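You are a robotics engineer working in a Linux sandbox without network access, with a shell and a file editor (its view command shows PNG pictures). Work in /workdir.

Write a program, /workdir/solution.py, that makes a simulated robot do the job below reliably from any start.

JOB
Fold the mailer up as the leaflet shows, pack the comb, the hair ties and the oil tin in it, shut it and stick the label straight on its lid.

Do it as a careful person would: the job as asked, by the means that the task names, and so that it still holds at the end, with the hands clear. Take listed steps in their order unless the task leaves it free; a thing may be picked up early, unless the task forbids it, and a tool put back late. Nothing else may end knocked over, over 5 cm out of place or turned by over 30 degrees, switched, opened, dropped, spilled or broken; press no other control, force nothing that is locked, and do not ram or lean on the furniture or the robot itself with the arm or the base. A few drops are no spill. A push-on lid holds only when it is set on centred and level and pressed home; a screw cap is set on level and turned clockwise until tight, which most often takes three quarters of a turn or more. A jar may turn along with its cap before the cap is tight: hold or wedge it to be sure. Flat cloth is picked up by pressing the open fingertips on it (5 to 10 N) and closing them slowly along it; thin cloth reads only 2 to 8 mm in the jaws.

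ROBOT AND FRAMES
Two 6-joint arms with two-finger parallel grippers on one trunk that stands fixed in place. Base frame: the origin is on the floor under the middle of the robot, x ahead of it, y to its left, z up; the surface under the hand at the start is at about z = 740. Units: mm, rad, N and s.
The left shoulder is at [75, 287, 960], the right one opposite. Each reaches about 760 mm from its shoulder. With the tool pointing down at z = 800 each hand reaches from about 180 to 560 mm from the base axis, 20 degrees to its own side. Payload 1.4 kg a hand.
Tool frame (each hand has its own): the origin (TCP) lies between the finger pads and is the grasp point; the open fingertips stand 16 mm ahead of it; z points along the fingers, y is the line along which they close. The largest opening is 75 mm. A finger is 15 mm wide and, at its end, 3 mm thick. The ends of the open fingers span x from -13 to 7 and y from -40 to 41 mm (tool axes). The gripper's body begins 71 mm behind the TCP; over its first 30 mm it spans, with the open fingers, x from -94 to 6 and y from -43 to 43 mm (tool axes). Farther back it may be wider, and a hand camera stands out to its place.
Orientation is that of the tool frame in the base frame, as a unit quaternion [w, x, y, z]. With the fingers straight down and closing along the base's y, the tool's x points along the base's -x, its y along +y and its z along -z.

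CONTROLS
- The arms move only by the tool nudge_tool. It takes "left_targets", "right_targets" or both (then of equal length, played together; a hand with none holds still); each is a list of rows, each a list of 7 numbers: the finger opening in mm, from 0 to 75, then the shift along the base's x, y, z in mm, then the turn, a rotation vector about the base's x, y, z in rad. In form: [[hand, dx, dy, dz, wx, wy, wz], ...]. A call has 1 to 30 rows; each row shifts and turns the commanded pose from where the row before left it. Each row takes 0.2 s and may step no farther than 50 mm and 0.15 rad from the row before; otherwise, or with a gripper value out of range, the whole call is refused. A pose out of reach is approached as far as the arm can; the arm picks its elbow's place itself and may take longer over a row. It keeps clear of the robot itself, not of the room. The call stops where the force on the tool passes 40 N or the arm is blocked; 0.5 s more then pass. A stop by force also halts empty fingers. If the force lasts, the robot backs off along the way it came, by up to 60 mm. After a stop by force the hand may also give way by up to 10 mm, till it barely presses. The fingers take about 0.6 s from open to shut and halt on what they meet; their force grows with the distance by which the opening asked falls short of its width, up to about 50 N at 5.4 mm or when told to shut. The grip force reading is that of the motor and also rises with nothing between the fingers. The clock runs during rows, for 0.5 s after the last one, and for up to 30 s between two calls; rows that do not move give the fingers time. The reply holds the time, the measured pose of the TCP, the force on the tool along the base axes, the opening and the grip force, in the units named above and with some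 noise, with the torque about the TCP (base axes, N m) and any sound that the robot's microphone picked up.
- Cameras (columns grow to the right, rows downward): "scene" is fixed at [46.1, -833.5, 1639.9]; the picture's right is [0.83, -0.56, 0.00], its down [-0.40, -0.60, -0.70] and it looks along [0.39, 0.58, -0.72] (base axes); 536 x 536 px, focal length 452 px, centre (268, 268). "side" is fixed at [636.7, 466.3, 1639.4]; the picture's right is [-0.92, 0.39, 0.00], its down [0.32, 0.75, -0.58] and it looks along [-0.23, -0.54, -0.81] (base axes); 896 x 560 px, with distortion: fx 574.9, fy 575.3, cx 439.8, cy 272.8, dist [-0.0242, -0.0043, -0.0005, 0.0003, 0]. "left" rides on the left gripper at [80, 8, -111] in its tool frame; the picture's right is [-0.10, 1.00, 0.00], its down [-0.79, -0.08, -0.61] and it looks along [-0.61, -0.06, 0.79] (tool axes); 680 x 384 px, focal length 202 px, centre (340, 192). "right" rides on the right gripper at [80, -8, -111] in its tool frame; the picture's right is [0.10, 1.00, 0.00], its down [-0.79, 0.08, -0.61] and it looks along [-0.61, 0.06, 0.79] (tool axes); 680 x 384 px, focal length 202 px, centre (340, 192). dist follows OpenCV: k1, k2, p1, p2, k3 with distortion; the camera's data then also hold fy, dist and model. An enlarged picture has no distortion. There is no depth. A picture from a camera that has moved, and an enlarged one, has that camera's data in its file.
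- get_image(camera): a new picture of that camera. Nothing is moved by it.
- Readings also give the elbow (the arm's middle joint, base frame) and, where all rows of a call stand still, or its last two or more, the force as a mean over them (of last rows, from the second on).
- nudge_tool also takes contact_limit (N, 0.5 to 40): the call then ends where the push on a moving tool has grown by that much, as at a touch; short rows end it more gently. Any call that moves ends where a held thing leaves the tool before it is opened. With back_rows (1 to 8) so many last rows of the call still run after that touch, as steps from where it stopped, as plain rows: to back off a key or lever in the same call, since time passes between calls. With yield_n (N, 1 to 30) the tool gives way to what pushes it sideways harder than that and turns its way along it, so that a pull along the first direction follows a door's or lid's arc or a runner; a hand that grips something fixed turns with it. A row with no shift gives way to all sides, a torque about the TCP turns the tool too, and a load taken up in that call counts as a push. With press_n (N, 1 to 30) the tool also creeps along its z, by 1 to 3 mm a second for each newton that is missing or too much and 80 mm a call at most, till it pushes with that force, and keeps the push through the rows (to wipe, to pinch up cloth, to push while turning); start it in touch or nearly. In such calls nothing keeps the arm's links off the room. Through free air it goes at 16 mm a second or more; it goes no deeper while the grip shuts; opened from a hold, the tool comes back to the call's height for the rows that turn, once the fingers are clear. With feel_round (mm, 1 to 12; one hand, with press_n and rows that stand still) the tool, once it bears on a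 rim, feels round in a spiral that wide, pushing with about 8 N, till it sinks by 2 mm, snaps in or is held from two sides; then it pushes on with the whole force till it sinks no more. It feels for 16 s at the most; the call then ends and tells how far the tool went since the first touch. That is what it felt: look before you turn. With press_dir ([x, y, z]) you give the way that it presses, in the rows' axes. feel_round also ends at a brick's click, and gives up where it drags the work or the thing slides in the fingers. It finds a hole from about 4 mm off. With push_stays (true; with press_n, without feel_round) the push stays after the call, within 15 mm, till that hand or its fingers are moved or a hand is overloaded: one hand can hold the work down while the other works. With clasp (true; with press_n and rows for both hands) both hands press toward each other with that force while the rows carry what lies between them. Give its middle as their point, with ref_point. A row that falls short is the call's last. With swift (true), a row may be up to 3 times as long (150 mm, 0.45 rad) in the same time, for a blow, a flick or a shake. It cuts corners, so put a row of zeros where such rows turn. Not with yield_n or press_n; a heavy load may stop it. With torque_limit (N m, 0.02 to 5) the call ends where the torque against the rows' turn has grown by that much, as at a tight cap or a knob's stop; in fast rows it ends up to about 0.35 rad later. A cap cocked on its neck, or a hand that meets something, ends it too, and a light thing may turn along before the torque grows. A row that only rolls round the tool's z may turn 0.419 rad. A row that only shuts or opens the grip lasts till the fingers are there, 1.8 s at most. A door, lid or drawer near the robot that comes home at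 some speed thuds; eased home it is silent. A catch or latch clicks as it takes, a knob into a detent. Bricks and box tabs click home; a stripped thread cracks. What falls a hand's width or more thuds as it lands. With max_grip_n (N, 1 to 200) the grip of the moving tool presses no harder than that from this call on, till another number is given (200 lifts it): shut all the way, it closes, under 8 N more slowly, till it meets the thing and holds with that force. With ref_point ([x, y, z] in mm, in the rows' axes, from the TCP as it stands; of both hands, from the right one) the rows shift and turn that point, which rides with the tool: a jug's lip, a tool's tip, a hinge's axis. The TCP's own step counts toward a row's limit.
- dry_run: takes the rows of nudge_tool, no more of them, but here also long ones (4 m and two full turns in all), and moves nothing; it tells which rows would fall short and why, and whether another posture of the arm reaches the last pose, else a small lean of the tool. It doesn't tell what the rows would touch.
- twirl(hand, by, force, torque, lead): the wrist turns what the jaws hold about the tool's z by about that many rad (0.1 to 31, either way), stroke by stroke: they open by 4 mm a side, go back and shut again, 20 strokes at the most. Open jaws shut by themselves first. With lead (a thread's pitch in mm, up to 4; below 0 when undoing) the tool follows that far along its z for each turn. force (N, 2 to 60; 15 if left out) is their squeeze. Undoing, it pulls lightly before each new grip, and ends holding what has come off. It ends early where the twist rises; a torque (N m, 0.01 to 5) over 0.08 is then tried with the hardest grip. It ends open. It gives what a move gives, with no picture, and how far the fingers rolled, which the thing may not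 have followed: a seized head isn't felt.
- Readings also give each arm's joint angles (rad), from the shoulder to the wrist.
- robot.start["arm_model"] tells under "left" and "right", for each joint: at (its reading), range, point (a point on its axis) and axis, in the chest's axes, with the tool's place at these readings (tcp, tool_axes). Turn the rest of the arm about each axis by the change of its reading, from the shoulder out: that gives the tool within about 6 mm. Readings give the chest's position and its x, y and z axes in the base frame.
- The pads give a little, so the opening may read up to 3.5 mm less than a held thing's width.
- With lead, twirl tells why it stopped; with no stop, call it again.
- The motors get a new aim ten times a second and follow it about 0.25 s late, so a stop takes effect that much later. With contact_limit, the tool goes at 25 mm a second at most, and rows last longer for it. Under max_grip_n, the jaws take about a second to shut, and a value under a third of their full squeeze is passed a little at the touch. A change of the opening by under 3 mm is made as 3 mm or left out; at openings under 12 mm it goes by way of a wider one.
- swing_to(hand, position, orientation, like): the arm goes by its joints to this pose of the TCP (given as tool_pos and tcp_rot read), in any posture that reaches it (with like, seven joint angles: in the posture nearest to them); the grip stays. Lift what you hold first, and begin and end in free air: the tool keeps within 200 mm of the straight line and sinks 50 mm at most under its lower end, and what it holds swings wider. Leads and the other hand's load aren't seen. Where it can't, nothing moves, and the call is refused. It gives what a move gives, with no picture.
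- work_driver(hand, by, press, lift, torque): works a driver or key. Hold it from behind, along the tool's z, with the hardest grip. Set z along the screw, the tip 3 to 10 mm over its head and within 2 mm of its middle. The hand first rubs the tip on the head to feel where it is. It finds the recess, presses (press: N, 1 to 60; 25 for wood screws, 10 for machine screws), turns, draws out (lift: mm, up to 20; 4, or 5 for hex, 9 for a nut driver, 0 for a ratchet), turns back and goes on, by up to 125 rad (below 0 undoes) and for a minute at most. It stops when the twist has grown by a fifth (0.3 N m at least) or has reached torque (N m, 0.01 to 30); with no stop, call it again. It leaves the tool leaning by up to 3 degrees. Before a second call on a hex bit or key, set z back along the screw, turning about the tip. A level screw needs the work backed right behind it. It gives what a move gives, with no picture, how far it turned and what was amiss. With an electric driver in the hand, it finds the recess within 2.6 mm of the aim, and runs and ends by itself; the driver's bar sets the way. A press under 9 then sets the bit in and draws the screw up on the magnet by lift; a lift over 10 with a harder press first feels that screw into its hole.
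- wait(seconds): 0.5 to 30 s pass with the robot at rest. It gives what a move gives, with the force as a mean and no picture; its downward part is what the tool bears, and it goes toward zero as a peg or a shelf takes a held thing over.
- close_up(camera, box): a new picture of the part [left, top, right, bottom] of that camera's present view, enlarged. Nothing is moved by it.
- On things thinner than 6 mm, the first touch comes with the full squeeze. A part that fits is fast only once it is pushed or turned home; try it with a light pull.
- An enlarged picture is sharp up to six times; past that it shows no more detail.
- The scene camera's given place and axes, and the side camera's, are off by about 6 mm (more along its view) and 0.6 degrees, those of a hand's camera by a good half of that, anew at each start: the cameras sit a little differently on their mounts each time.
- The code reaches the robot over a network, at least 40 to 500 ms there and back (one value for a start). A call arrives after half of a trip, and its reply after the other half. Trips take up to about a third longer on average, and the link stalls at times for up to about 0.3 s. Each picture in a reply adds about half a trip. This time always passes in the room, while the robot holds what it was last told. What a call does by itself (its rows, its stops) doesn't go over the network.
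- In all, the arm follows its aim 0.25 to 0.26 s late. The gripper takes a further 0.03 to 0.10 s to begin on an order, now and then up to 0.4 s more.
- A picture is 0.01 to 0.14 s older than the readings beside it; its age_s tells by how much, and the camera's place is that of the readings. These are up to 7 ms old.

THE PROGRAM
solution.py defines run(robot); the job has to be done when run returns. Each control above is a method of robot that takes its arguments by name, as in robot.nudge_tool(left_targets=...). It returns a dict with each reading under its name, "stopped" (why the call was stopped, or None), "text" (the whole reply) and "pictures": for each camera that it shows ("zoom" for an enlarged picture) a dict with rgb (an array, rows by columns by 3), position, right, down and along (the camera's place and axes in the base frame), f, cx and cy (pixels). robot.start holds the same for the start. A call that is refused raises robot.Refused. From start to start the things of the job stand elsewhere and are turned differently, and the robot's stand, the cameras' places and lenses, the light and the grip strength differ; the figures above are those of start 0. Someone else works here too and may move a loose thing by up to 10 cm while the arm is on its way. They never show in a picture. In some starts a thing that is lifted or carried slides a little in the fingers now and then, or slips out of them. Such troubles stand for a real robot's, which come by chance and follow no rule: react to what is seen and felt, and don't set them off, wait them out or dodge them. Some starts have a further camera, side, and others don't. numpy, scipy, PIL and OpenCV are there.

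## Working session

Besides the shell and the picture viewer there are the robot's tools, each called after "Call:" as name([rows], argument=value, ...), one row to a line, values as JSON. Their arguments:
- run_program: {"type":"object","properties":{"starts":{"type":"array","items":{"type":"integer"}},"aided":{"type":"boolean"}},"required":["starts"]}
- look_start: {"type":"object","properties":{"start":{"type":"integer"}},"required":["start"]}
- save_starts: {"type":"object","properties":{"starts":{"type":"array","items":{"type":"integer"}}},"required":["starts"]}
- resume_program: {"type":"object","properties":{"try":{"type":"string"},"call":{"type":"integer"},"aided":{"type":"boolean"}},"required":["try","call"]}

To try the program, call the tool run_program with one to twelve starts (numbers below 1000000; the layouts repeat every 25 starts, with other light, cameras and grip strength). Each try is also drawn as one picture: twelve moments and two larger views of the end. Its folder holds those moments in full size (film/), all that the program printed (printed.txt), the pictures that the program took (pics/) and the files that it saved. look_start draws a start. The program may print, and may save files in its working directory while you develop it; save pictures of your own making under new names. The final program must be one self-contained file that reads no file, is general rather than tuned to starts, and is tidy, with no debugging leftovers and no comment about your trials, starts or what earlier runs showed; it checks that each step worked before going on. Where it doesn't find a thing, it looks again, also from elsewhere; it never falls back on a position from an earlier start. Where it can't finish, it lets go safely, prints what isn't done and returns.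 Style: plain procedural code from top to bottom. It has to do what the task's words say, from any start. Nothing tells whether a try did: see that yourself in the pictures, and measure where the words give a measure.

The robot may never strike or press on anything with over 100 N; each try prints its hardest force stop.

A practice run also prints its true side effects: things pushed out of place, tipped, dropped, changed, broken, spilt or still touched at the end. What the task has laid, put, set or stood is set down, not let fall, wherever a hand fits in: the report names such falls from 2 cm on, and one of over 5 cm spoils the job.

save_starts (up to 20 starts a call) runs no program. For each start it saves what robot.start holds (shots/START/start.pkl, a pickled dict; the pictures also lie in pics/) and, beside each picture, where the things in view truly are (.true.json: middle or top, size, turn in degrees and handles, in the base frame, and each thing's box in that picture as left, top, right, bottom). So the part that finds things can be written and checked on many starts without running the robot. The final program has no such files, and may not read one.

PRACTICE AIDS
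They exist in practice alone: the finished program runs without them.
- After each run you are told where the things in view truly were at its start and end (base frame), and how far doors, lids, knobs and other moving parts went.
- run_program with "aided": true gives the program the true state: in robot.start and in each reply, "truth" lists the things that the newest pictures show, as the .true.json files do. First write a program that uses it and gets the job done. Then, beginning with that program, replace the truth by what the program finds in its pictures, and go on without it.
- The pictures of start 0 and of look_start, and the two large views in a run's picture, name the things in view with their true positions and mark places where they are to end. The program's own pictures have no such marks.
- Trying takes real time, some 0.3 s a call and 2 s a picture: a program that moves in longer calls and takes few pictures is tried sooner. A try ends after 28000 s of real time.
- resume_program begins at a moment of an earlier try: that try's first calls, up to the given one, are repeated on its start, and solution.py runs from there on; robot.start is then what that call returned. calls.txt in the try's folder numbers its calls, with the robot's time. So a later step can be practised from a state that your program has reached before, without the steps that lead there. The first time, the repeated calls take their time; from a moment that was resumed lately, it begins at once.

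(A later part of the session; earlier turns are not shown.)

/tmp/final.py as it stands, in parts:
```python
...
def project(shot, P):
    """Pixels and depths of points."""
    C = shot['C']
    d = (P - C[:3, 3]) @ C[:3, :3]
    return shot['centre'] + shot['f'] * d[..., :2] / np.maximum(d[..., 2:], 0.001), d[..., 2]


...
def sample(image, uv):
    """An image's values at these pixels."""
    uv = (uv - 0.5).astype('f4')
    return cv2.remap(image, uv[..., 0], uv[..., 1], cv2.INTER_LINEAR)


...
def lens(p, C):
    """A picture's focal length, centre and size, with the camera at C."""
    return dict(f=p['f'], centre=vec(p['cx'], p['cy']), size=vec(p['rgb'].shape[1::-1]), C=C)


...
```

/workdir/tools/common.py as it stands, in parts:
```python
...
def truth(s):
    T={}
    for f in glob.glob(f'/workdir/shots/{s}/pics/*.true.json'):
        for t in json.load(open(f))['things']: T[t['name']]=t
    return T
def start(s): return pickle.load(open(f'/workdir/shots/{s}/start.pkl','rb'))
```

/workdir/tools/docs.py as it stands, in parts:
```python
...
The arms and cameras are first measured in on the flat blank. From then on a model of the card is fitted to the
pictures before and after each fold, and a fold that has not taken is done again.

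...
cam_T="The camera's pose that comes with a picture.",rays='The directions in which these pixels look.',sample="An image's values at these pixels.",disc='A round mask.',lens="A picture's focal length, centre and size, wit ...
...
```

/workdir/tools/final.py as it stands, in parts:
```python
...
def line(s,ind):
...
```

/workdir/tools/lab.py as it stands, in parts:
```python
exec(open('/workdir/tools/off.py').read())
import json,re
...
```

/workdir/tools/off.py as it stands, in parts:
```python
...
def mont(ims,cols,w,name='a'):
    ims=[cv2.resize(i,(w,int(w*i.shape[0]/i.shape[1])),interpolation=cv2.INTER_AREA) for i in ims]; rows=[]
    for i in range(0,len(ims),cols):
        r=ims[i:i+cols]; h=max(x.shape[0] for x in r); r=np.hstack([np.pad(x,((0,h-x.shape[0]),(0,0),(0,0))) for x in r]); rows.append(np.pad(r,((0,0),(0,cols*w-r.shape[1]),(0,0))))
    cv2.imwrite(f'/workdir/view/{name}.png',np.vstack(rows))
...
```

View /workdir/runs/090_start11/pics/000_scene.png

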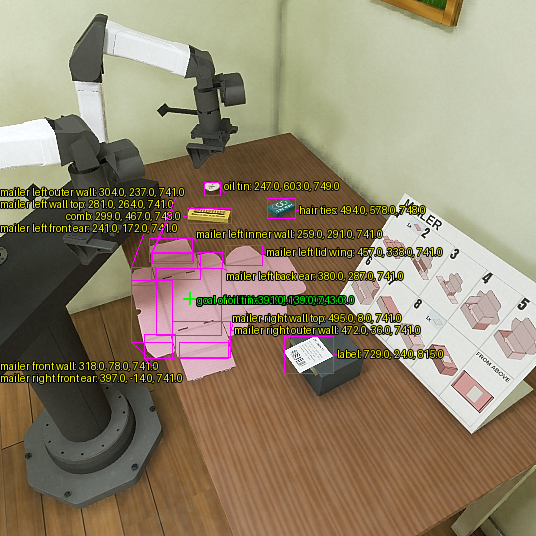

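View /workdir/runs/090_start11/pics/000_side.png

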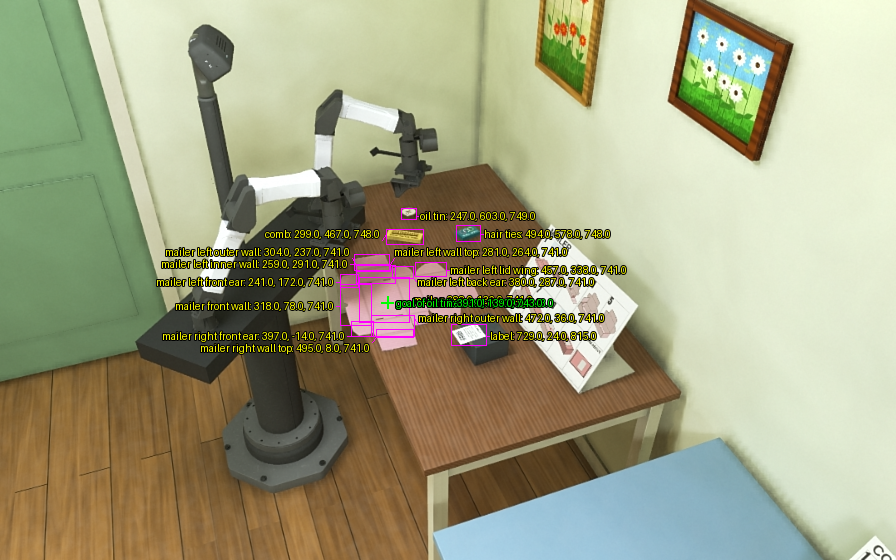

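```bash
cd /workdir; cat dev/j2.py
```

```text
CREASE=0.021
def against(B,name,bends,p,angle,z,x,rest=0):
    """The waypoint that holds a panel at this angle against its crease, with the fingertips on its outer face at p."""
    _,at,out,outline=PANELS[name]; F=panel_frame(name,{**bends,name:angle}); length=np.ptp(outline@A(out[1],-out[0]))
    force=CREASE*length*np.clip(angle-rest,0,0.4*angle+8.4)/((A(p)-at)@out)
    return hand(B,pt(F,(*p,-2.5)),z,x,push=F[:3,2]*force)
def along(plan,angle):
    """A plan's other columns, at this value of its first."""
    plan=A(plan); return [np.interp(angle,plan[:,0],column) for column in plan.T[1:]]
def anchor(h,p,z,x,w,force):
    """Pins the blank to the table with one hand."""
    swing(**{h:hand(S['B'],(*p,83),z,x,w)}); g=hand(look(),(*p,3),z,x,w)
    move(15,0,**{h:shifted(g,(0,0,7))}); move(3,1,**{h:[g,dict(g,push=A(0,0,-force))]}); rep('anchor',h)
def lever_front(x,dip):
    """One finger bears on the base, the other bites the front wall's edge in its notch, and the hand rolls about the first."""
    h='left'
    def at(roll,w,push=24): return hand(S['B'],(x,min(-48,w-117.5),3),lean(-90,roll),toward(180),w,(0,1,0),(0,0,-push))
    swing(2,left=shifted(at(dip,75),(0,0,60))); look(); g=at(dip,75,0)
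    move(12,2,left=[shifted(g,(0,0,40)),shifted(g,(0,0,9))]); trim(h); move(3,0,left=[g,at(dip,75)])
    for steps in ((72,69,66),(63,),(60,)):
        move(3,2,left=[at(dip,w) for w in steps]); rp('closed',h)
        if S['r']['left_finger_force']>8: break
    move(2,1,left=at(dip+4,steps[-1])); rp('lifted',h); w=max(grip(h,44,13,2)-3,54); rp('grip',h)
    move(3,1,left=[dict(at(roll,w,push),w=44) for roll,w,push in ((14,w,25),(28,55,22),(42,54,18))]); rp('rolled',h); hold(7)
    grip(h,62,200,0); move(8,0,left=[way(mix(aim(h),g['G'],0.15,g['pivot']),62,pivot=g['pivot']),shifted(g,(0,0,70),w=75)])
def push_front(rest):
    """Gets a fingertip under the lifted front wall and pushes it upright."""
    anchor('left',(50,40),lean(-50,30),toward(180),0,18); B=look(); low=np.clip(48*np.sin(np.radians(rest))-2,8,20); edge=-59-65*np.cos(np.radians(rest))
    def free(y,z,x=78): return hand(B,(x,y,z),lean(85,30),toward(-5))
    def push(a,rest=rest): return against(B,'front',{},(78,-116),a,lean(85,30+a/9),toward(-5),rest)
    swing(right=free(edge-13,70)); move(10,1,right=[free(edge-13,low),free(edge+1,low)]); rep('under','right')
    move(6,1,right=[push(a) for a in np.linspace(rest+6,102,8)]); rep('pushed','right'); hold(4)
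    move(10,0,right=[push(a,60) for a in (80,60,45)]+[free(-125,35),free(-125,100,85)]); lift_off('left'); withdraw('right')
def overbend_front(rest,top):
    """Pinches the front wall and bends it well over, so that it springs back upright."""
    h='left'; B1,B2=bench(340,70,-42),bench(365,50,-55); rest+=4
    def pinch(B,a,w=0,r=40,down=0): return dict(hand(B@panel_frame('front',{'front':a}),(25,-59-r,1.5),(0,1,0),(-1,0,0),w),push=A(0,0,-down))
    swing(2,left=pinch(S['B'],rest,50,105)); B=look(); move(10,2,left=[pinch(B,rest,50,90),pinch(B,rest,50)]); rep('round',h)
    if grip(h,0,200,3)>1.2:
        move(8,1,left=[pinch(between(B,B1,1.6*t),a,down=max(0,a-90)/12) for t in np.linspace(.2,1,5) for a in [rest+t*(135-rest)]]); rep('135',h)
        move(5,2,left=pinch(B1,top,down=9)); rep('top',h); hold(8); rep('held',h); say('hand angle',np.degrees(np.arccos((B1[:3,:3].T@here(h)[:3,2])[1])))
        move(8,2,left=[pinch(B1,135,down=3),pinch(B1,115,down=1),pinch(B1,92),pinch(B2,90)]); S['B']=B=B2; rest=90
        S['bends'].update({('front ear',s):-14 for s in (1,-1)})
    grip(h,40,200,1); move(15,0,left=pinch(B,rest,40,110)); rep('off',h)
def raise_front():
    """Stands the front wall up."""
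    angle,top=S['bends'].get('front',0),152
    for attempt in range(22):
        if angle<14:
            slide(bench(375,50,-50)); withdraw('right'); lever_front((0,0,0,-2,2)[attempt%5],(-4,-4,-5,-3)[attempt%4])
            angle=bend('front',18,10,'right')
        elif angle<42: push_front(angle); angle=bend('front',48,14,'right')
        elif angle<85 and top<158: overbend_front(angle,top); angle=bend('front',80,12,'right'); top+=3*(angle>75)
        else: break
    insist(angle>82,'the front wall will not stand')
def on_wall(F,w=0,down=0,up=0):
    """The grip on the front wall, near the end that is away from the work."""
    return shifted(hand(F@T(None,(0,-59,0))@T(Rx(2)),(-58,0,42),lean(0,22),toward(180),w),(0,0,up),push=A(0,0,-down))
def take_wall(h):
    """Takes hold of the mailer by its front wall."""
    for _ in range(4):
        swing(2,**{h:on_wall(mirror(S['B'],-SIDE[h]),44,up=60)}); F=mirror(look(),-SIDE[h])
        move(12,2,**{h:[on_wall(F,44,up=45),on_wall(F,44)]})
        if 1.2<grip(h,0,200,2)<6: rep('wall',h); return
        leave_wall(h); look(free=(h,),reach=15)
    raise RuntimeError('the front wall cannot be gripped')
def leave_wall(h):
    move(8,0,**{h:way(aim(h))}); grip(h,36,200,1); move(15,0,**{h:way(aim(h)@T(None,(0,0,-50)))})
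def drag(h,B1,down=0):
    """Draws the mailer by its front wall to a place, and holds it down there."""
    B=S['B']; move(12,3,**{h:[on_wall(mirror(between(B,B1,t),-SIDE[h]),up=5) for t in (0,0.25,0.5,0.75,1)]}); S['B']=B1
    move(4,2,**{h:[on_wall(mirror(B1,-SIDE[h]),down=force) for force in (0,down)]})
    rep('dragged',h)
def bring(h,B1,down=0):
    """Takes the front wall in this hand and draws the mailer to a place."""
    withdraw(OTHER[h]); take_wall(h); drag(h,B1,down)
def tipped(F,angle,edge): return F@T(None,(-edge,0,0))@T(Ry(-angle))@T(None,(edge,0,0))
def pull_back(rest):
    """Tips the blank so that the lid's left wing comes off the table, and pulls the back wall up by that wing."""
    h='left'; bring('right',bench(354,55,-52)); F=mirror(look(free=('left',)),-1); U=tipped(F,8,150); held=mirror(bench(354,55,-52),-1)
    def pinch(wall,wing,twist,w=0,out=0): return hand(F@panel_frame(('wing',1),{'back':wall,('wing',1):wing}),(120+out,193,1.5),Rz(twist)@A(-1,0,0),Rz(twist)@A(0,-1,0),w)
    def pull(wall,wing,twist,rest=0):
        g=pinch(wall,wing,twist); M=F@panel_frame('back',{'back':wall})
        return dict(g,push=M[:3,2]*np.clip((wall-rest)*0.06,0,2.6),pivot=pt(np.linalg.inv(g['G'])@M,(120,124,1.5)))
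    move(8,1,right=on_wall(tipped(held,8,150))); rep('tipped','right')
    g=hand(U@panel_frame('back',{'back':rest}),(122,193,4),lean(180,73),toward(-90),40); away=F[:3,0]
    swing(left=shifted(g,away*50+(0,0,60))); move(12,2,left=[shifted(g,away*45+(0,0,8)),g]); rep('round',h)
    if not 1.2<grip(h,0,15,3)<6:
        grip(h,40,200,1); move(12,1,left=shifted(g,away*55+(0,0,10))); move(8,1,right=on_wall(held)); return leave_wall('right')
    move(8,1,right=on_wall(held),left=pinch(max(8,rest),22,0)); rep('down',h); leave_wall('right')
    S['bends'].update({'back':max(8,rest),('wing',-1):22}); anchor('right',(-58,21),lean(144,35),toward(-11),0,18); F=mirror(look(),-1)
    move(8,1,left=[pull(*k) for k in ((30,16,0),(45,10,7),(60,5,15),(75,0,22),(92,-2,28)) if k[0]>rest]); hold(6); rep('raised',h)
    move(8,1,left=[pull(70,2,20,50),pull(50,6,10,50)]); grip(h,30,200,1); move(10,1,left=pinch(50,6,10,30,60)); rep('let go',h)
    lift_off('right',by=90); S['bends']['wing',-1]=9
BEHIND=((45,-47,66,.45),(60,-48,64,.3),(75,-50,60,.1),(90,-50,55,0),(110,-45,45,0),(130,-45,35,0),(150,-45,25,0))
def overbend_back(sink):
    """Pins the blank, gets a fingertip behind the back wall and presses that well over, until the tip has sunk so far."""
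    h='left'; anchor('right',(199,-8),lean(0,0),toward(-90),58,25); B=look()
    def free(p,az,tilt,dip=0): return hand(B,p,lean(az,tilt),toward(az-90)-(0,0,dip))
    def push(a,rest=44,down=0):
        az,tilt,dip=along(BEHIND,a); g=against(B,'back',{},(np.interp(a,(48,62),(-50,20)),116),a,lean(az,tilt),toward(az-90)-(0,0,dip),rest)
        return dict(g,push=g['push']-A(0,0,down+np.interp(a,(60,90,120),(0,1.2,0))))
    swing(left=free((-190,150,60),-10,65))
    move(10,1,left=[free((-170,140,24),-10,62),free((-120,130,24),-28,63,.25),free((-80,116,28),-40,65,.45),free((-50,104,32),-47,66,.45)]); rep('under',h)
    move(6,2,left=[push(a) for a in (49,55,62)]); rep('slid',h)
    move(6,1,left=[push(a,down=max(0,a-110)/12) for a in (*range(70,140,10),139)]); rep('pushed',h)
    if math.dist(pt(here(h),TIP),pt(aim(h),TIP))<22:
        move(6,2,left=push(143,down=12)); rep('press',h); level=pt(here(h),TIP)[2]
        for down in np.arange(14,22,0.7):
            move(6,2,left=push(143,down=down))
            if level-pt(here(h),TIP)[2]>sink: break
        rep('press %d'%down,h); move(6,1,left=push(148,down=5)); hold(12); rep('held',h)
        S['bends'].update({('back ear',s):-12 for s in (1,-1)})
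    move(10,1,left=[push(a,88) for a in (135,120,100,85,70)]); move(15,0,left=free((-150,140,60),-25,60)); rise(120,30,h); lift_off('right'); rep('done',h)
def raise_back():
    """Stands the back wall up, with the lid on it."""
    angle,sink=S['bends'].get('back',0),5.3
    for _ in range(6):
        if angle<35: pull_back(angle); angle=bend('back',35,15,'right')
        elif angle<80:
            if offset(S['B'],bench(354,55,-52))[0]>25: bring('right',bench(354,55,-52)); leave_wall('right')
            overbend_back(sink); angle=bend('back',78,14,'right'); sink+=angle>70
        else: break
    insist(angle>76,'the back wall will not stand'); look({(end+' ear',s):(-10,6) for end in ('front','back') for s in (1,-1)})
EARS={('back','right'):((358,150,-105),42,22,((-22,192,64,-60),(5,192,64,-63),(25,190,63,-70),(45,187,62,-70),(65,180,62,-60),(85,170,62,-45),(105,160,56,-30),(125,150,50,-30),(145,140,50,-42))),
      ('back','left'):((375,-70,-75),42,22,((-22,190,62,-48),(5,190,62,-48),(25,182,57,-48),(45,172,52,-46),(65,162,50,-45),(85,160,50,-32),(105,160,50,-30),(125,150,50,-30),(145,150,55,-30)))}
FRONT_EAR=40,34,((-30,160,40,-15),(10,162,42,-13),(45,170,45,-7),(80,180,45,0),(115,185,45,4),(150,190,42,7))
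ROLL_AT={'right':(378,130,-90),'left':(385,-65,-88)}
EARS.update({('front',h):(ROLL_AT[h],*FRONT_EAR) for h in HANDS})
def slant(az,tilt,roll):
    """Pointing direction and camera side: at no roll the camera hangs under the hand."""
    z=lean(az,tilt); return z,rot(z*np.radians(roll))@lean(az,tilt-90)
def sweep_ear(h,end,top):
    """Pushes an ear round with a fingertip, well past square, while the other hand holds the mailer."""
    _,r,u,plan=EARS[end,h]; F=mirror(S['B'],SIDE[h]); back=end=='back'; walls={'front':88,'back':np.clip(S['bends']['back'],82,88)}
    def tip(a,rest=0,out=0,up=0):
        g=against(F,(end+' ear',1),walls,(95+r+out,(59+u)*(1 if back else -1)),a,*slant(*along(plan,a)),rest)
        return shifted(g,(0,0,up*back),push=g['push'])
    first=min(plan[0][0],S['bends'][end+' ear',SIDE[h]]-12)
    swing(**{h:tip(first-6,out=28)}); move(12,1,**{h:tip(first)}); rep('at',h)
    move(7,1,**{h:[tip(a,up=np.interp(a,(-10,40,90,130),(0,6,4,-3))) for a in np.linspace(10,top,12)]}); hold(7); rep('held',h)
    move(7,1,**{h:[tip(a,88,up=up) for a,up in ((130,-8),(110,-13),(92,-13))]})
    move(10,0,**{h:[tip(72,88,up=-8),shifted(tip(72,88),F[:3,0]*25+(0,0,10))]}); rep('off',h)
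def fold_ears(h):
    """Folds in the two ears on this hand's side; the other hand is left holding the front wall."""
    withdraw(h); take_wall(OTHER[h])
    for end in ('back','front'):
        name=end+' ear',SIDE[h]; drag(OTHER[h],bench(*EARS[end,h][0]),14); look(free=(h,))
        for top in (142,147,152):
            if S['bends'][name]>76: break
            sweep_ear(h,end,top); S['bends'][name]=88; withdraw(h); bend(name,87,42)
        insist(S['bends'][name]>70,f'the {h} {end} ear will not stay in'); S['bends'][name]=88
def clear_wing(h):
    """Pushes a wing that leans forward back in line with the lid."""
    F=mirror(S['B'],SIDE[h])
    def tip(y,x=135): return hand(F,(x,y,138),lean(125,55),toward(-60))
    swing(**{h:tip(20,150)}); move(8,2,**{h:[tip(45),tip(76)]}); hold(5); move(8,1,**{h:[tip(45),tip(30,160)]}); S['bends']['wing',SIDE[h]]=0
CURL=((8,8,50,12),(20,25,50,12),(35,45,42,12),(50,60,25,25),(65,70,5,60),(78,85,0,75),(86,105,0,75),(88,122,0,66))
def side_bends(s,outer,top,inner): return {('outer',s):outer,('top',s):top,('inner',s):inner}
def curl_side(h):
    """Tips the mailer, gets a finger under the side's far end and rolls it up and over the ears."""
    o=OTHER[h]; F=mirror(S['B'],SIDE[h]); R=Rx(27); held=mirror(bench(*ROLL_AT[h]),SIDE[h])
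    def finger(outer,over,tilt,w):
        M=panel_frame(('inner',1),side_bends(1,outer,over/2,over/2))
        return hand(F,pt(M,(218,-26,-2)),R@lean(180,tilt),R@toward(-90),w,(-1,0,1),M[:3,2]*min(2.5,over/50))
    for tilt in (10,13,15,15):
        g=finger(*CURL[0]); swing(**{h:shifted(g,F[:3,0]*40+(0,0,45))}); move(8,1,**{o:on_wall(tipped(held,tilt,100))}); rep('tipped',o)
        move(12,2,**{h:[shifted(g,F[:3,0]*30),g]}); rep('under',h)
        move(8,1,**{o:on_wall(held,down=12)}); rep('down',h); F=mirror(look({n:(a,5) for n,a in side_bends(SIDE[h],8,3,3).items()}),SIDE[h])
        under=S['bends']['outer',SIDE[h]]>6
        if under: break
        move(10,1,**{h:shifted(g,F[:3,0]*45+(0,0,5))}); drag(o,bench(*ROLL_AT[h]),12); F=mirror(look(),SIDE[h])
    insist(under,f'no finger gets under the {h} side')
    move(6,1,**{h:[finger(*k) for k in CURL[1:]]}); rep('curled',h); S['bends'].update(side_bends(SIDE[h],88,65,65))
def curl_again(h):
    """Rolls a side that has sprung open back over the ears: the outer finger raises it, then the inner one comes down on it."""
    F=mirror(S['B'],SIDE[h]); first=S['bends']['outer',SIDE[h]]-8
    def finger(outer,tilt,w,out=0):
        M=panel_frame(('outer',1),{('outer',1):outer})
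        return hand(F,pt(M,(152,-20,-2-out)),Rx(24)@lean(180,tilt),Rx(24)@toward(-90),w,(1,0,0),M[:3,2]*1.5*(out==0))
    swing(**{h:shifted(finger(first,40,75,8),(0,0,50))}); move(8,1,**{h:finger(first,40,75,8)}); rp('at',h)
    move(5,1,**{h:[finger(*k) for k in ((first+8,40,75),(72,36,75),(88,32,70),(89,15,58),(89,0,48))]}); rp('again',h)
    S['bends'].update(side_bends(SIDE[h],88,65,65))
def right_wall(h):
    """Pinches the folded back ear and draws the back wall upright by it."""
    F=mirror(S['B'],SIDE[h]); sag=np.clip(S['bends']['back'],74,86)
    def pinch(wall,w,up=0,down=0):
        R=Rx(wall-54); p=pt(panel_frame(('back ear',1),{'back':wall,('back ear',1):90}),(135,91,1.5))
        return hand(F,p+R@A(0,0,up),R@lean(0,0),R@toward(-90),w,push=(0,0,-down))
    swing(**{h:pinch(sag,40,60)}); move(8,2,**{h:pinch(sag,40)}); rp('round',h)
    if 1.2<grip(h,0,200,2)<6: rp('got',h); move(4,2,**{h:[pinch(90,0),pinch(92,0,down=4)]}); rp('righted',h); hold(3); move(4,1,**{h:pinch(90,0)})
    grip(h,30,200,1); rp('open',h); move(10,0,**{h:pinch(90,30,60)}); rp('off',h)
def lock_side(h):
    """Shuts the hand on the rolled side while it slides down it, which takes the tabs to their slots, and draws them in."""
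    F=mirror(look(),SIDE[h]); home=S['clicks']+2
    def astride(w,z,down=0,out=0): return hand(F,(100+out,-20,z),Rx(24)@lean(0,0),Rx(24)@toward(-90),w,(1,0,0),(0,0,-down))
    move(5,1,**{h:astride(45,48)}); rp('a',h)
    move(3,2,**{h:[astride(34,38,3),astride(29,18,3)]}); rp('b',h)
    move(2,3,**{h:[astride(24,13,4),astride(15,11,4),dict(astride(10,11,4),w=0)]}); rp('squeezed',h)
    move(4,2,**{h:[astride(11,14),astride(11,38)]}); rp('up',h); move(3,3,**{h:dict(astride(10,38),w=7.7)})
    for z,down in ((32,8),(28,14),(24,18),(20,20)):
        if S['clicks']>=home or pt(here(h),TIP)[2]<TABLE+12: break
        move(2,1,**{h:dict(astride(10,z,down),w=7.7)})
    rp('slid %d'%down,h); move(3,1,**{h:way(here(h),7.7)})
    move(6,2,**{h:[astride(24,24,out=7),astride(70,30,out=40)]}); rise(65,15,h); rp('risen',h)
def press_side(h,y):
    """Presses on the side's top until its tabs click home."""
    F=mirror(S['B'],SIDE[h])
    def top(z,force=0): return hand(F,(91,y,z),Rx(18)@lean(180,35),toward(-70),push=(0,0,-force))
    move(15,0,**{h:top(95)}); move(8,2,**{h:top(76)}); move(3,2,**{h:[top(70,1),top(68,17)]}); rep('pressed',h); hold(2)
    move(8,1,**{h:[top(70),top(110)]})
def roll_side(h):
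    """Rolls one side over its ears and locks it, while the other hand holds the front wall."""
    s=SIDE[h]; home=S['clicks']+2; sprung={('outer',s):(70,16),('top',s):(55,16),('inner',s):(75,14)}
    if S['bends']['back']<87: right_wall(h); bend('back',85,4)
    if S['bends'].get(('wing',s),0)>3: clear_wing(h); look()
    for attempt in range(3):
        if attempt: look(sprung)
        if S['bends']['outer',s]>25: curl_again(h)
        else: curl_side(h)
        lock_side(h)
        if S['clicks']>=home: S['bends'].update(side_bends(s,90,90,90)); look()
        else: look(sprung)
        for y in (-20,5,-28) if S['bends']['outer',s]>80 else ():
            press_side(h,y)
            if S['clicks']>=home: break
        if S['clicks']>=home: break
    insist(S['clicks']>=home,f'the {h} side does not lock'); S['bends'].update({'back':90,**side_bends(s,90,90,90)})
    leave_wall(OTHER[h]); withdraw(h); insist(bend(('outer',s),85,12,h)>82,f'the {h} side does not stay locked')
    S['fast'].update({(name,s):90 for name in ('front ear','back ear','outer','top','inner')})
    if len(S['fast'])>5: S['fast'].update(front=90,back=90)
def fold_side(h):
    """Makes the side that is next to this hand."""
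    fold_ears(h); roll_side(h)
```

```bash
cd /workdir; cat dev/j3.py; cat tools/mock.py; cat dev/box.py | head -40
```

```text
def in_mailer(F):
    x,y,_=pt(np.linalg.inv(S['B']),F[:3,3]); return abs(x)<85 and abs(y)<58
def packed(name):
    """Whether the left camera, over the mailer, sees this thing on its floor."""
    length,breadth,height=SIZES[name]; floor=pt(S['B'],np.mgrid[-88:88:2,-58:58:2,height+3:height+4][...,0].transpose(1,2,0))
    shot=snap('left',floor[[0,-1]][:,[0,-1]],20); mask=colour_masks(shot,name)[0]&(shot['arms']==0)
    if name=='oil tin': mask&=~colour_masks(shot,'hair ties')[0]
    share=sample(mask.astype('f4'),project(shot,floor)[0]).sum()*4/length/breadth; say('PACKED',name,share*100)
    return share>0.3
def set_in(name):
    """Carries the thing in the left hand into the mailer and sets it down. Tells whether it stayed in the hand so long."""
    h='left'; _,(x,y),roll=GOODS[name]; length,breadth,_=SIZES[name]
    def at(y,z,roll,w=None,push=0): return dict(hand(S['B'],(x+2,y,z),Rx(-roll)@lean(0,TILTS[0]),toward(180),push=(0,0,-push)),w=w)
    ARM[h]['load']=[(*(TIP+Ry(TILTS[0])@A(k*(length-breadth)/2,0,0)),breadth/2) for k in (-1,1)]
    swing(2,left=at(-5,110,0)); ARM[h]['load']=[]
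    if not holds_thing(name): withdraw(h); grip(h,75); look(); return False
    look(); move(12,1,left=[at(-5,80,0),at(y,40,roll)]); move(5,2,left=[at(y,12,roll),at(y,10,roll,push=2)]); rep('set',h)
    grip(h,breadth+7,200,2); move(6,1,left=at(y,32,roll))
    if name=='comb':
        move(8,3,left=at(-26,32,8,0)); move(6,1,left=at(-26,11,8)); move(5,2,left=[at(-16,11,4),at(20,11,-10)]); rep('pushed',h); move(8,0,left=at(5,25,-5))
    move(15,2,left=[at(-5,80,0),at(-5,130,0,75)])
    return packed(name)
def pack():
    """Puts the goods into the mailer, side by side."""
    bring('right',station(360,40,-42)); leave_wall('right'); withdraw('right'); look(free=('right',))
    for name,(_,place,_) in GOODS.items():
        for _ in range(4):
            if in_mailer(S['goods'][name]): break
            if not take_up(name,TILTS[:1]): park(name)
            elif set_in(name): S['goods'][name]=S['B']@T(None,(*place,0)); goods_truth(name)
            else: S['goods'][name]=find(name)
        insist(in_mailer(S['goods'][name]),f'the {name} is not in the mailer')
UP={'front':90,'back':90}
def crease(h,name,p,z,x,top,seconds):
    """Pinches a panel of the upright lid and bends it about its crease. Tells whether it got hold of it."""
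    F=mirror(S['B'],SIDE[h]); own=(name[0],SIDE[h]) if name!='flap' else name; rest=S['bends'].get(own,0)
    lid={**UP,'back':S['bends']['back'],'lid':S['bends'].get('lid',0)}
    def pinch(a,w=0,out=0): return hand(F@panel_frame(name,{**lid,name:a}),A(*p,1.5)-unit(z)*out,z,x,w)
    swing(**{h:pinch(rest,44,55)}); move(10,2,**{h:pinch(rest,44)}); got=1.2<grip(h,0,200,2)<6; rep('pinch',h)
    if got:
        lid={**UP,'lid':-1}; move(9,2,**{h:[pinch(a) for a in np.linspace(rest,top,8)[1:]]}); hold(seconds); rep('held',h)
        rest=0.58*top; move(12,1,**{h:[pinch(a) for a in np.linspace(top,rest,4)[1:]]})
    grip(h,30,200,1); move(14,0,**{h:pinch(rest,30,55)}); rep('off',h)
def flatten_wing(h):
    """Sweeps a half-bent wing round with one finger and squeezes it flat on the lid."""
    F=mirror(S['B'],SIDE[h])
    def finger(a,w,out=0,force=0):
        M=panel_frame(('wing',1),{**UP,'lid':-1,('wing',1):a})
        return hand(F,pt(M,(131,188,-1))+(out,0,0),lean(180,64),toward(0),w,(0,-1,0),M[:3,2]*force)
    first=min(55,S['bends']['wing',SIDE[h]]-3)
    swing(**{h:finger(first,60,45)}); move(10,1,**{h:finger(first,60,8)}); rep('at',h)
    move(6,1,**{h:[finger(a,w,0,force) for a,w,force in ((70,60,1),(90,60,2),(110,58,2.5),(130,50,2.5),(145,38,2))]}); rep('swept',h)
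    move(3,3,**{h:finger(162,22,0,1)}); hold(7); rep('flat',h)
    move(8,1,**{h:[finger(150,40),finger(125,54),finger(100,60),finger(85,60,10),finger(85,60,50)]}); rep('off',h)
def fold_wings():
    """Folds both wings of the lid past square, so that they go inside the walls."""
    for h,place in (('left',(365,-60,-85)),('right',(365,70,-90))):
        bring(OTHER[h],bench(*place),14); name='wing',SIDE[h]; angle=bend(name,S['bends'].get(name,0),6,h)
        for _ in range(5):
            if angle<40: crease(h,('wing',1),(125,193),(-.87,-.5,0),(0,-1,0),100,5); angle=bend(name,45,20,h)
            elif angle<92: flatten_wing(h); angle=bend(name,90,16,h)
            else: break
        insist(angle>86,f'the {h} wing will not stay folded'); leave_wall(OTHER[h])
def on_side(F,z,force=0,out=0): return hand(F,(91+out,-14,z),Rx(35)@lean(180,33),toward(-90),push=(0,0,-force))
def pin():
    """Pins the mailer with the right hand on the top of its right side."""
    swing(2,right=on_side(S['B'],110,0,10)); B=look()
    move(8,2,right=on_side(B,76)); move(3,2,right=[on_side(B,70,1),on_side(B,68,22)]); rep('anchor','right')
def tuck_in():
    """Brings the lid down between the left hand's fingers, with the flap bent under, and presses it home."""
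    h='left'; F=mirror(look(),-1)
    def span(lid,flap,b,a,over,off,force,down=0):
        bends={**UP,'lid':lid,'flap':flap}; L,M=panel_frame('lid',bends),panel_frame('flap',bends)
        rear,front=pt(L,(5,238.6-a,-over)),pt(M,(5,238.6+b,-off)); y=unit(rear-front)
        return hand(F,front,np.cross(y,(1,0,0))*.8-(.6,0,0),(1,0,0),min(75,np.linalg.norm(rear-front)),-y,M[:3,2]*force-(0,0,down))
    lid,flap=S['bends'].get('lid',0),S['bends']['flap']+2
    swing(left=shifted(span(lid,flap,38,10,22,8,0),(0,0,40))); move(10,1,left=span(lid,flap,38,10,22,4,0)); rep('at',h)
    for k in ((15,64,38,15,16,0,1.2),(26,80,38,22,12,0,2.8),(34,98,38,28,8,0,4.2),(38,113,38,30,6,0,5)): move(4,2,left=span(max(k[0],lid),max(k[1],flap),*k[2:]))
    rep('bent',h); hold(4)
    for k in ((52,114,38,30,3,0,4.6),(63,114,38,30,0,0,4.6),(72,112,38,30,-2,0,4.4),(76,102,24,30,0,14,0,1),(82,95,22,30,0,30,0,2)): move(4,2,left=span(*k)); rep('shut %d %d'%k[:2],h)
    move(8,0,right=[on_side(S['B'],70),on_side(S['B'],110,0,30)])
    move(4,2,left=[span(90,90,30,30,0,34,0,3),span(90,90,30,30,0,34,0,12)]); hold(8); rep('home',h); lift_off(h)
def press_lid():
    """Presses a lid that stands ajar home with a fingertip."""
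    def tip(lid,up=0,force=0): return hand(S['B'],pt(panel_frame('lid',{**UP,'lid':lid}),(-20,220,-up)),lean(20,25),toward(180),push=(0,0,-force))
    swing(2,left=tip(S['bends']['lid'],40)); move(5,2,left=[tip(S['bends']['lid'],3),tip(91,0,2),tip(91,0,12)]); hold(5); lift_off('left')
def shut():
    """Folds the flap and shuts the lid with it inside."""
    bring('right',station(393,-30,-55)); leave_wall('right')
    for _ in range(3):
        if S['bends'].get('lid',0)>66: press_lid()
        else:
            pin()
            for _ in range(3):
                if bend('flap',S['bends'].get('flap',0),15,'left')>40: break
                crease('left','flap',(55,274),(-.57,-.82,0),(1,-1,0),88,6); S['bends']['flap']=45
            insist(S['bends']['flap']>35,'the flap will not stay folded'); tuck_in()
        withdraw(*HANDS); S['bends'].update({'flap':90,('wing',1):94,('wing',-1):94})
        if bend('lid',78,16,*HANDS)>87: return
    raise RuntimeError('the lid will not stay shut')
import sys,os; sys.path.insert(0,'/workdir/tools'); os.chdir('/tmp')
from common import *
exec(open('/workdir/solution.py').read())
np.set_printoptions(suppress=True,linewidth=200,precision=0)
VERB=os.environ.get('V'); W={}
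PART=['tip']*10+['body']*3+['stalk']*2+['cam']+['motor']*2+['link']*7
def fresh(): W.update(j=(99,),plat=999,arm=999,link=(999,),block=(999,))
def say(*a):
    if VERB or a[0] in('IK short','route','FAILED') or os.environ.get('S') and a[0]=='slide': print('  ',*a)
def play(tracks,rest=2,**k):
    for h,t in tracks.items():
        a=ARM[h]; Q=A([x[0] for x in t]); m=np.degrees(np.minimum(Q-a['lo'],a['hi']-Q)).min(0)
        W['j']=min(W['j'],(round(m.min()),h[0],int(m.argmin())+1)); g=k.get('max_grip_n',200); who=sys._getframe(2).f_code.co_name
        a.update(q=Q[-1],qd=Q[-1],w=t[-1][1],push=t[-1][2],pivot=t[-1][3])
        if who=='take_up' and t[-1][1]==0: S['w']=SIZES[sys._getframe(2).f_locals['name']][1]
        elif t[-1][1]>3 and h=='left': S['w']=0
        S['r'][h+'_finger_force']=10; S['r'][h+'_width']=max(t[-1][1],50 if g==13 else 2.5,S.get('w',0)*(h=='left')); S['time']+=0.2*(len(t)+rest)/len(tracks)+.7
        ld=a['load']; a['load']=[]; C,r=spheres(h,Q,a['w']); a['load']=ld; o=OTHER[h]; D,s=spheres(o,ARM[o]['q'][None],ARM[o]['w'])
        W['plat']=min(W['plat'],(distance(C,[PLATFORM])-r).min())
        if len(tracks)==1: W['arm']=min(W['arm'],((np.linalg.norm(C[:,:,None]-D[0],axis=-1)-s).min(-1)-r).min())
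        for n,b in [(n,(S['B']@panel_frame(n,S['bends']),(*p[3].min(0),0),(*p[3].max(0),3))) for n,p in PANELS.items()]+[('table',(np.eye(4),(-999,-999,0),(1999,999,740)))]:
            d=(distance(C,[b])-r)[:,10:].min(0); W['link']=min(W['link'],(round(d.min()),h[0],PART[10+d.argmin()],nm(n)))
        for n,b in zip(('feeder','label','leaflet'),S['blocks']):
            d=(distance(C,[b])-r).min(0); W['block']=min(W['block'],(round(d.min()),h[0],PART[d.argmin()],n))
    return True
def rep(tag,h,*a):
    who=sys._getframe(1).f_code.co_name
    if VERB or W['j'][0]<2 or W['plat']<24 or W['arm']<8 or W['block'][0]<10 and 'label' not in who or W['link'][0]<int(os.environ.get('L',-99)):
        print('  %-22s'%(who+':'+tag),h[0],np.degrees(ARM[h]['q']) if VERB else '','j%s plat %d arm %d link %s block %s'%(W['j'],W['plat'],W['arm'],W['link'],W['block']))
    fresh()
GOOD={('front',18):24,('front',48):54,('front',80):88,('back',35):42,('back',78):84,('flap',45):50,('lid',78):91,('flap',80):88}
def look(expected={},free=(),reach=8):
    for n,(g,_) in expected.items():
        k=n if isinstance(n,str) else n[0]; S['bends'][n]=GOOD.get((k,g),{('wing',45):56,('wing',90):101,('outer',70):90,('outer',85):90}.get((k,g),g))
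    S['time']+=1.3; return S['B']
def find(name,near=None,free=()): return near if near is not None else S['goods'][name]
def hold(s): S['time']+=s
def trim(*a,**k): pass
def mark(*a): pass
def label_truth(*a): pass
def snaps(*a): return []
def see_label(F): return np.zeros(3),0
def label_roll(F): return float(os.environ.get('ROLL',0))*(S.setdefault('rolls',[]).append(1) or len(S['rolls'])==1)
def fold_sides(): S['bends'].update({(n,s):0 for s in (1,-1) for n in ('outer',)}); fold_side('right'); fold_side('left')
def stick_label(): lay_label(); press_label()
def to_end(): S['B']=station(393,-30,-55); S['bends']={**UP,'lid':90,'flap':90,**side_bends(1,90,90,90),**side_bends(-1,90,90,90),**{(n,s):90 for n in ('wing','front ear','back ear') for s in (1,-1)}}
def goods_truth(*a): pass
def packed(n): return True
def rp(tag,h): rep(tag,h)
_ps=press_side
def press_side(h,y): _ps(h,y); S['clicks']+=2
def init(s):
    class R: start=globals()['start'](s); Refused=KeyError
    S.clear(); setup(R); t=truth(s); P=lambda n:station(*t[n]['centre'][:2],t[n]['yaw']); S['B']=P('mailer'); S['time']=0
    for h in HANDS: q,e=solve(h,REST[h]['G']); ARM[h].update(q=q,qd=q)
    S['goods']={n:P(n) for n in GOODS}; find_feeder(P('label')); fresh()
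if __name__=='__main__':
    names=sys.argv[1].split(';' if ';' in sys.argv[1] else ',')
    for s in map(int,sys.argv[2:]):
        init(s); t0=time.process_time(); print('layout',s)
        try:
            for n in names: eval(n if '(' in n else n+'()')
        except RuntimeError as e: print('  FAILED',e,[f.name for f in traceback.extract_tb(e.__traceback__)][1:])
        if VERB or os.environ.get('S'): print('  cpu %.0f time %.0f'%(time.process_time()-t0,S['time']),[np.r_[F[:2,3],heading(F[:3,0])] for F in S['goods'].values()])
def quad(x0,x1,y0,y1): return A([(x0,y0),(x1,y0),(x1,y1),(x0,y1)])
def symmetric(half): return A(half+[(-x,y) for x,y in half[::-1]])
def net():
    """The blank's panels: the parent, a point on the crease, the way out from it, and the outline."""
    panels={'base':(None,(0,0),(1,0),quad(-98.3,98.3,-59,59)),
     'front':('base',(0,-59),(0,-1),symmetric([(95,-59),(95,-124),(11,-124),(7,-116.5),(2,-114)])),
     'back':('base',(0,59),(0,1),quad(-95,95,59,124)),
     'lid':('back',(0,124),(0,1),quad(-87.2,87.2,124,238.6)),
     'flap':('lid',(0,238.6),(0,1),symmetric([(83.2,238.6),(83.2,275),(81.5,284),(76,292),(63,297)]))}
    ear=A([(95,62),(146,62),(150.5,67),(150.5,106),(126.5,119.2),(95,122)])
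    for s in (1,-1):
        panels['front ear',s]=('front',(95*s,0),(s,0),ear*(s,-1))
        panels['back ear',s]=('back',(95*s,0),(s,0),ear*(s,1))
        panels['outer',s]=('base',(98.3*s,0),(s,0),quad(98.3*s,163.3*s,-60.5,60.5))
        panels['top',s]=(('outer',s),(163.3*s,0),(s,0),quad(163.3*s,170.2*s,-58,58))
        panels['inner',s]=(('top',s),(170.2*s,0),(s,0),A([(170.2,-56.7),(233.3,-53.6),(233.3,-42),(235.4,-41),(235.4,-21),(233.3,-20),(233.3,20),(235.4,21),(235.4,41),(233.3,42),(233.3,53.6),(170.2,56.7)])*(s,1))
        panels['wing',s]=('lid',(87.2*s,0),(s,0),A([(87.2,125.5),(105,130),(118.3,139.7),(133.2,157.6),(143.6,174),(144,212),(87.2,232)])*(s,1))
    return panels
PANELS=net()
NAMES=list(PANELS)
def fold(name,angle):
    """A panel's frame in its parent's, at this bend."""
    _,at,out,_=PANELS[name]; R=rot(A(out[1],-out[0],0)*np.radians(angle)); o=A(*at,1.5)
    return T(R,o-R@o)
def panel_frame(name,bends):
    parent=PANELS[name][0]
    return np.eye(4) if parent is None else panel_frame(parent,bends)@fold(name,bends.get(name,0))
def panel_frames(B,bends):
    frames={}
    for name,panel in PANELS.items(): frames[name]=frames[panel[0]]@fold(name,bends.get(name,0)) if panel[0] else B
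    return A(list(frames.values()))
def hangs_on(name,other): return name is not None and (name==other or hangs_on(PANELS[name][0],other))
def chart():
    """The panel's number at each half millimetre of the flat blank."""
    ids=np.full((1200,1200),-1,'i2')
    for k,(_,_,_,outline) in enumerate(PANELS.values()):
        cv2.fillPoly(ids,[np.round((outline+(300,200))*32).astype('i4')],k,shift=4)
    return ids
CHART=chart()
def panel_at(xy):
```

```bash
cd /workdir; cat tools/common.py; ls shots | tr '\n' ' '; cat > /tmp/t.py <<'E'
exec(open('/workdir/tools/off.py').read())
ims=[]
for s in range(25):
    st=start(s); t=truth(s)
    print(s,[(n[:4],np.round(t[n]['centre'][:2]).astype(int).tolist(),round(t[n]['yaw'])) for n in ('mailer','label','comb','hair ties','oil tin')])
    if s in (0,1,2,3,5,7,11,13,17,21):
      for cam in ('scene','side'):
        p=st['pictures'][cam]; sh=lens(p,cam_T(p))
        X,Y=np.meshgrid(np.arange(1000,0,-5.),np.arange(900,-700,-5.),indexing='ij')
        uv=project(sh,np.stack([X,Y,0*X+740],-1))[0]; im=sample(p['rgb'],uv)[...,::-1].copy()
        for x in (200,300,400): cv2.line(im,(170,(1000-x)//5),(190,(1000-x)//5),(0,255,0))
        ims.append(cv2.putText(im,str(s),(5,25),0,.8,(255,255,255),2))
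mont(ims,4,400)
E
python3 /tmp/t.py
```

```text
import json,pickle,glob,numpy as np,cv2
def truth(s):
    T={}
    for f in glob.glob(f'/workdir/shots/{s}/pics/*.true.json'):
        for t in json.load(open(f))['things']: T[t['name']]=t
    return T
def start(s): return pickle.load(open(f'/workdir/shots/{s}/start.pkl','rb'))
0 1 10 100 101 102 103 104 105 106 107 108 109 11 110 111 112 113 114 115 116 117 12 123 124 13 14 15 16 17 18 19 2 20 21 22 23 24 3 4 5 6 7 8 9 0 [('mail', [277, -119], -109), ('labe', [472, -350], -115), ('comb', [609, -22], -86), ('hair', [272, 241], -31), ('oil ', [508, 249], 157)]
1 [('mail', [413, -140], -100), ('labe', [590, -444], -73), ('comb', [575, 231], 58), ('hair', [382, 171], -10), ('oil ', [404, 289], 98)]
2 [('mail', [301, -119], -90), ('labe', [447, -387], -57), ('comb', [474, 107], 161), ('hair', [429, 211], 128), ('oil ', [624, 78], 109)]
3 [('mail', [345, -126], -61), ('labe', [529, -373], -83), ('comb', [359, 211], -109), ('hair', [512, 306], -10), ('oil ', [543, 161], -37)]
4 [('mail', [357, -96], -108), ('labe', [526, -399], -72), ('comb', [647, 220], 93), ('hair', [401, 236], -80), ('oil ', [521, 155], -38)]
5 [('mail', [359, -80], -79), ('labe', [570, -483], -78), ('comb', [708, 198], 70), ('hair', [546, 173], -138), ('oil ', [555, 290], -173)]
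6 [('mail', [291, -47], -75), ('labe', [375, -365], -63), ('comb', [561, 274], 129), ('hair', [353, 330], -87), ('oil ', [438, 227], -38)]
7 [('mail', [293, 45], -60), ('labe', [438, -253], -118), ('comb', [662, 291], -175), ('hair', [491, 330], 46), ('oil ', [620, 42], -63)]
8 [('mail', [292, -73], -53), ('labe', [487, -290], -102), ('comb', [252, 272], -11), ('hair', [445, 343], -72), ('oil ', [319, 370], 65)]
9 [('mail', [404, -16], 54), ('labe', [373, -297], -101), ('comb', [534, 287], 29), ('hair', [685, 111], -109), ('oil ', [349, 300], -69)]
10 [('mail', [402, -47], -71), ('labe', [477, -351], -95), ('comb', [423, 330], 163), ('hair', [624, 222], -2), ('oil ', [471, 206], 54)]
11 [('mail', [388, 136], -50), ('labe', [729, 24], -41), ('comb', [299, 467], -168), ('hair', [494, 578], -123), ('oil ', [247, 603], -173)]
12 [('mail', [279, 59], -102), ('labe', [524, -231], -83), ('comb', [674, 303], 72), ('hair', [432, 342], -11), ('oil ', [653, 105], 38)]
13 [('mail', [308, 137], -122), ('labe', [506, -213], -126), ('comb', [667, 275], -27), ('hair', [625, 391], 176), ('oil ', [351, 429], -60)]
14 [('mail', [306, -66], -80), ('labe', [482, -284], -115), ('comb', [593, 216], 172), ('hair', [472, 206], 88), ('oil ', [342, 245], -24)]
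15 [('mail', [361, -56], -88), ('labe', [603, -332], -82), ('comb', [603, 293], -20), ('hair', [307, 278], 171), ('oil ', [532, 446], 32)]
16 [('mail', [338, -103], -83), ('labe', [379, -437], -67), ('comb', [498, 144], -156), ('hair', [356, 193], 5), ('oil ', [628, 67], 13)]
17 [('mail', [250, -3], -86), ('labe', [502, -307], -88), ('comb', [478, 421], 42), ('hair', [452, 268], -3), ('oil ', [627, 221], -142)]
18 [('mail', [262, -7], -96), ('labe', [468, -241], -98), ('comb', [428, 242], 99), ('hair', [537, 376], 158), ('oil ', [629, 63], 169)]
19 [('mail', [327, -105], -90), ('labe', [491, -329], -103), ('comb', [544, 324], -63), ('hair', [359, 296], 179), ('oil ', [495, 170], -13)]
20 [('mail', [285, -35], -71), ('labe', [554, -376], -77), ('comb', [654, 158], 17), ('hair', [397, 272], -109), ('oil ', [494, 217], 150)]
21 [('mail', [316, -50], -116), ('labe', [344, -419], -76), ('comb', [577, 112], -125), ('hair', [326, 265], -70), ('oil ', [526, 315], -68)]
22 [('mail', [313, -4], -68), ('labe', [412, -304], -96), ('comb', [619, 320], 14), ('hair', [435, 397], 43), ('oil ', [360, 240], -49)]
23 [('mail', [361, 25], -91), ('labe', [629, -253], -55), ('comb', [789, 334], -163), ('hair', [533, 404], -148), ('oil ', [710, 163], 39)]
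24 [('mail', [494, 80], 149), ('labe', [554, -303], -91), ('comb', [629, 298], 102), ('hair', [371, 415], 171), ('oil ', [713, 153], -74)]
```

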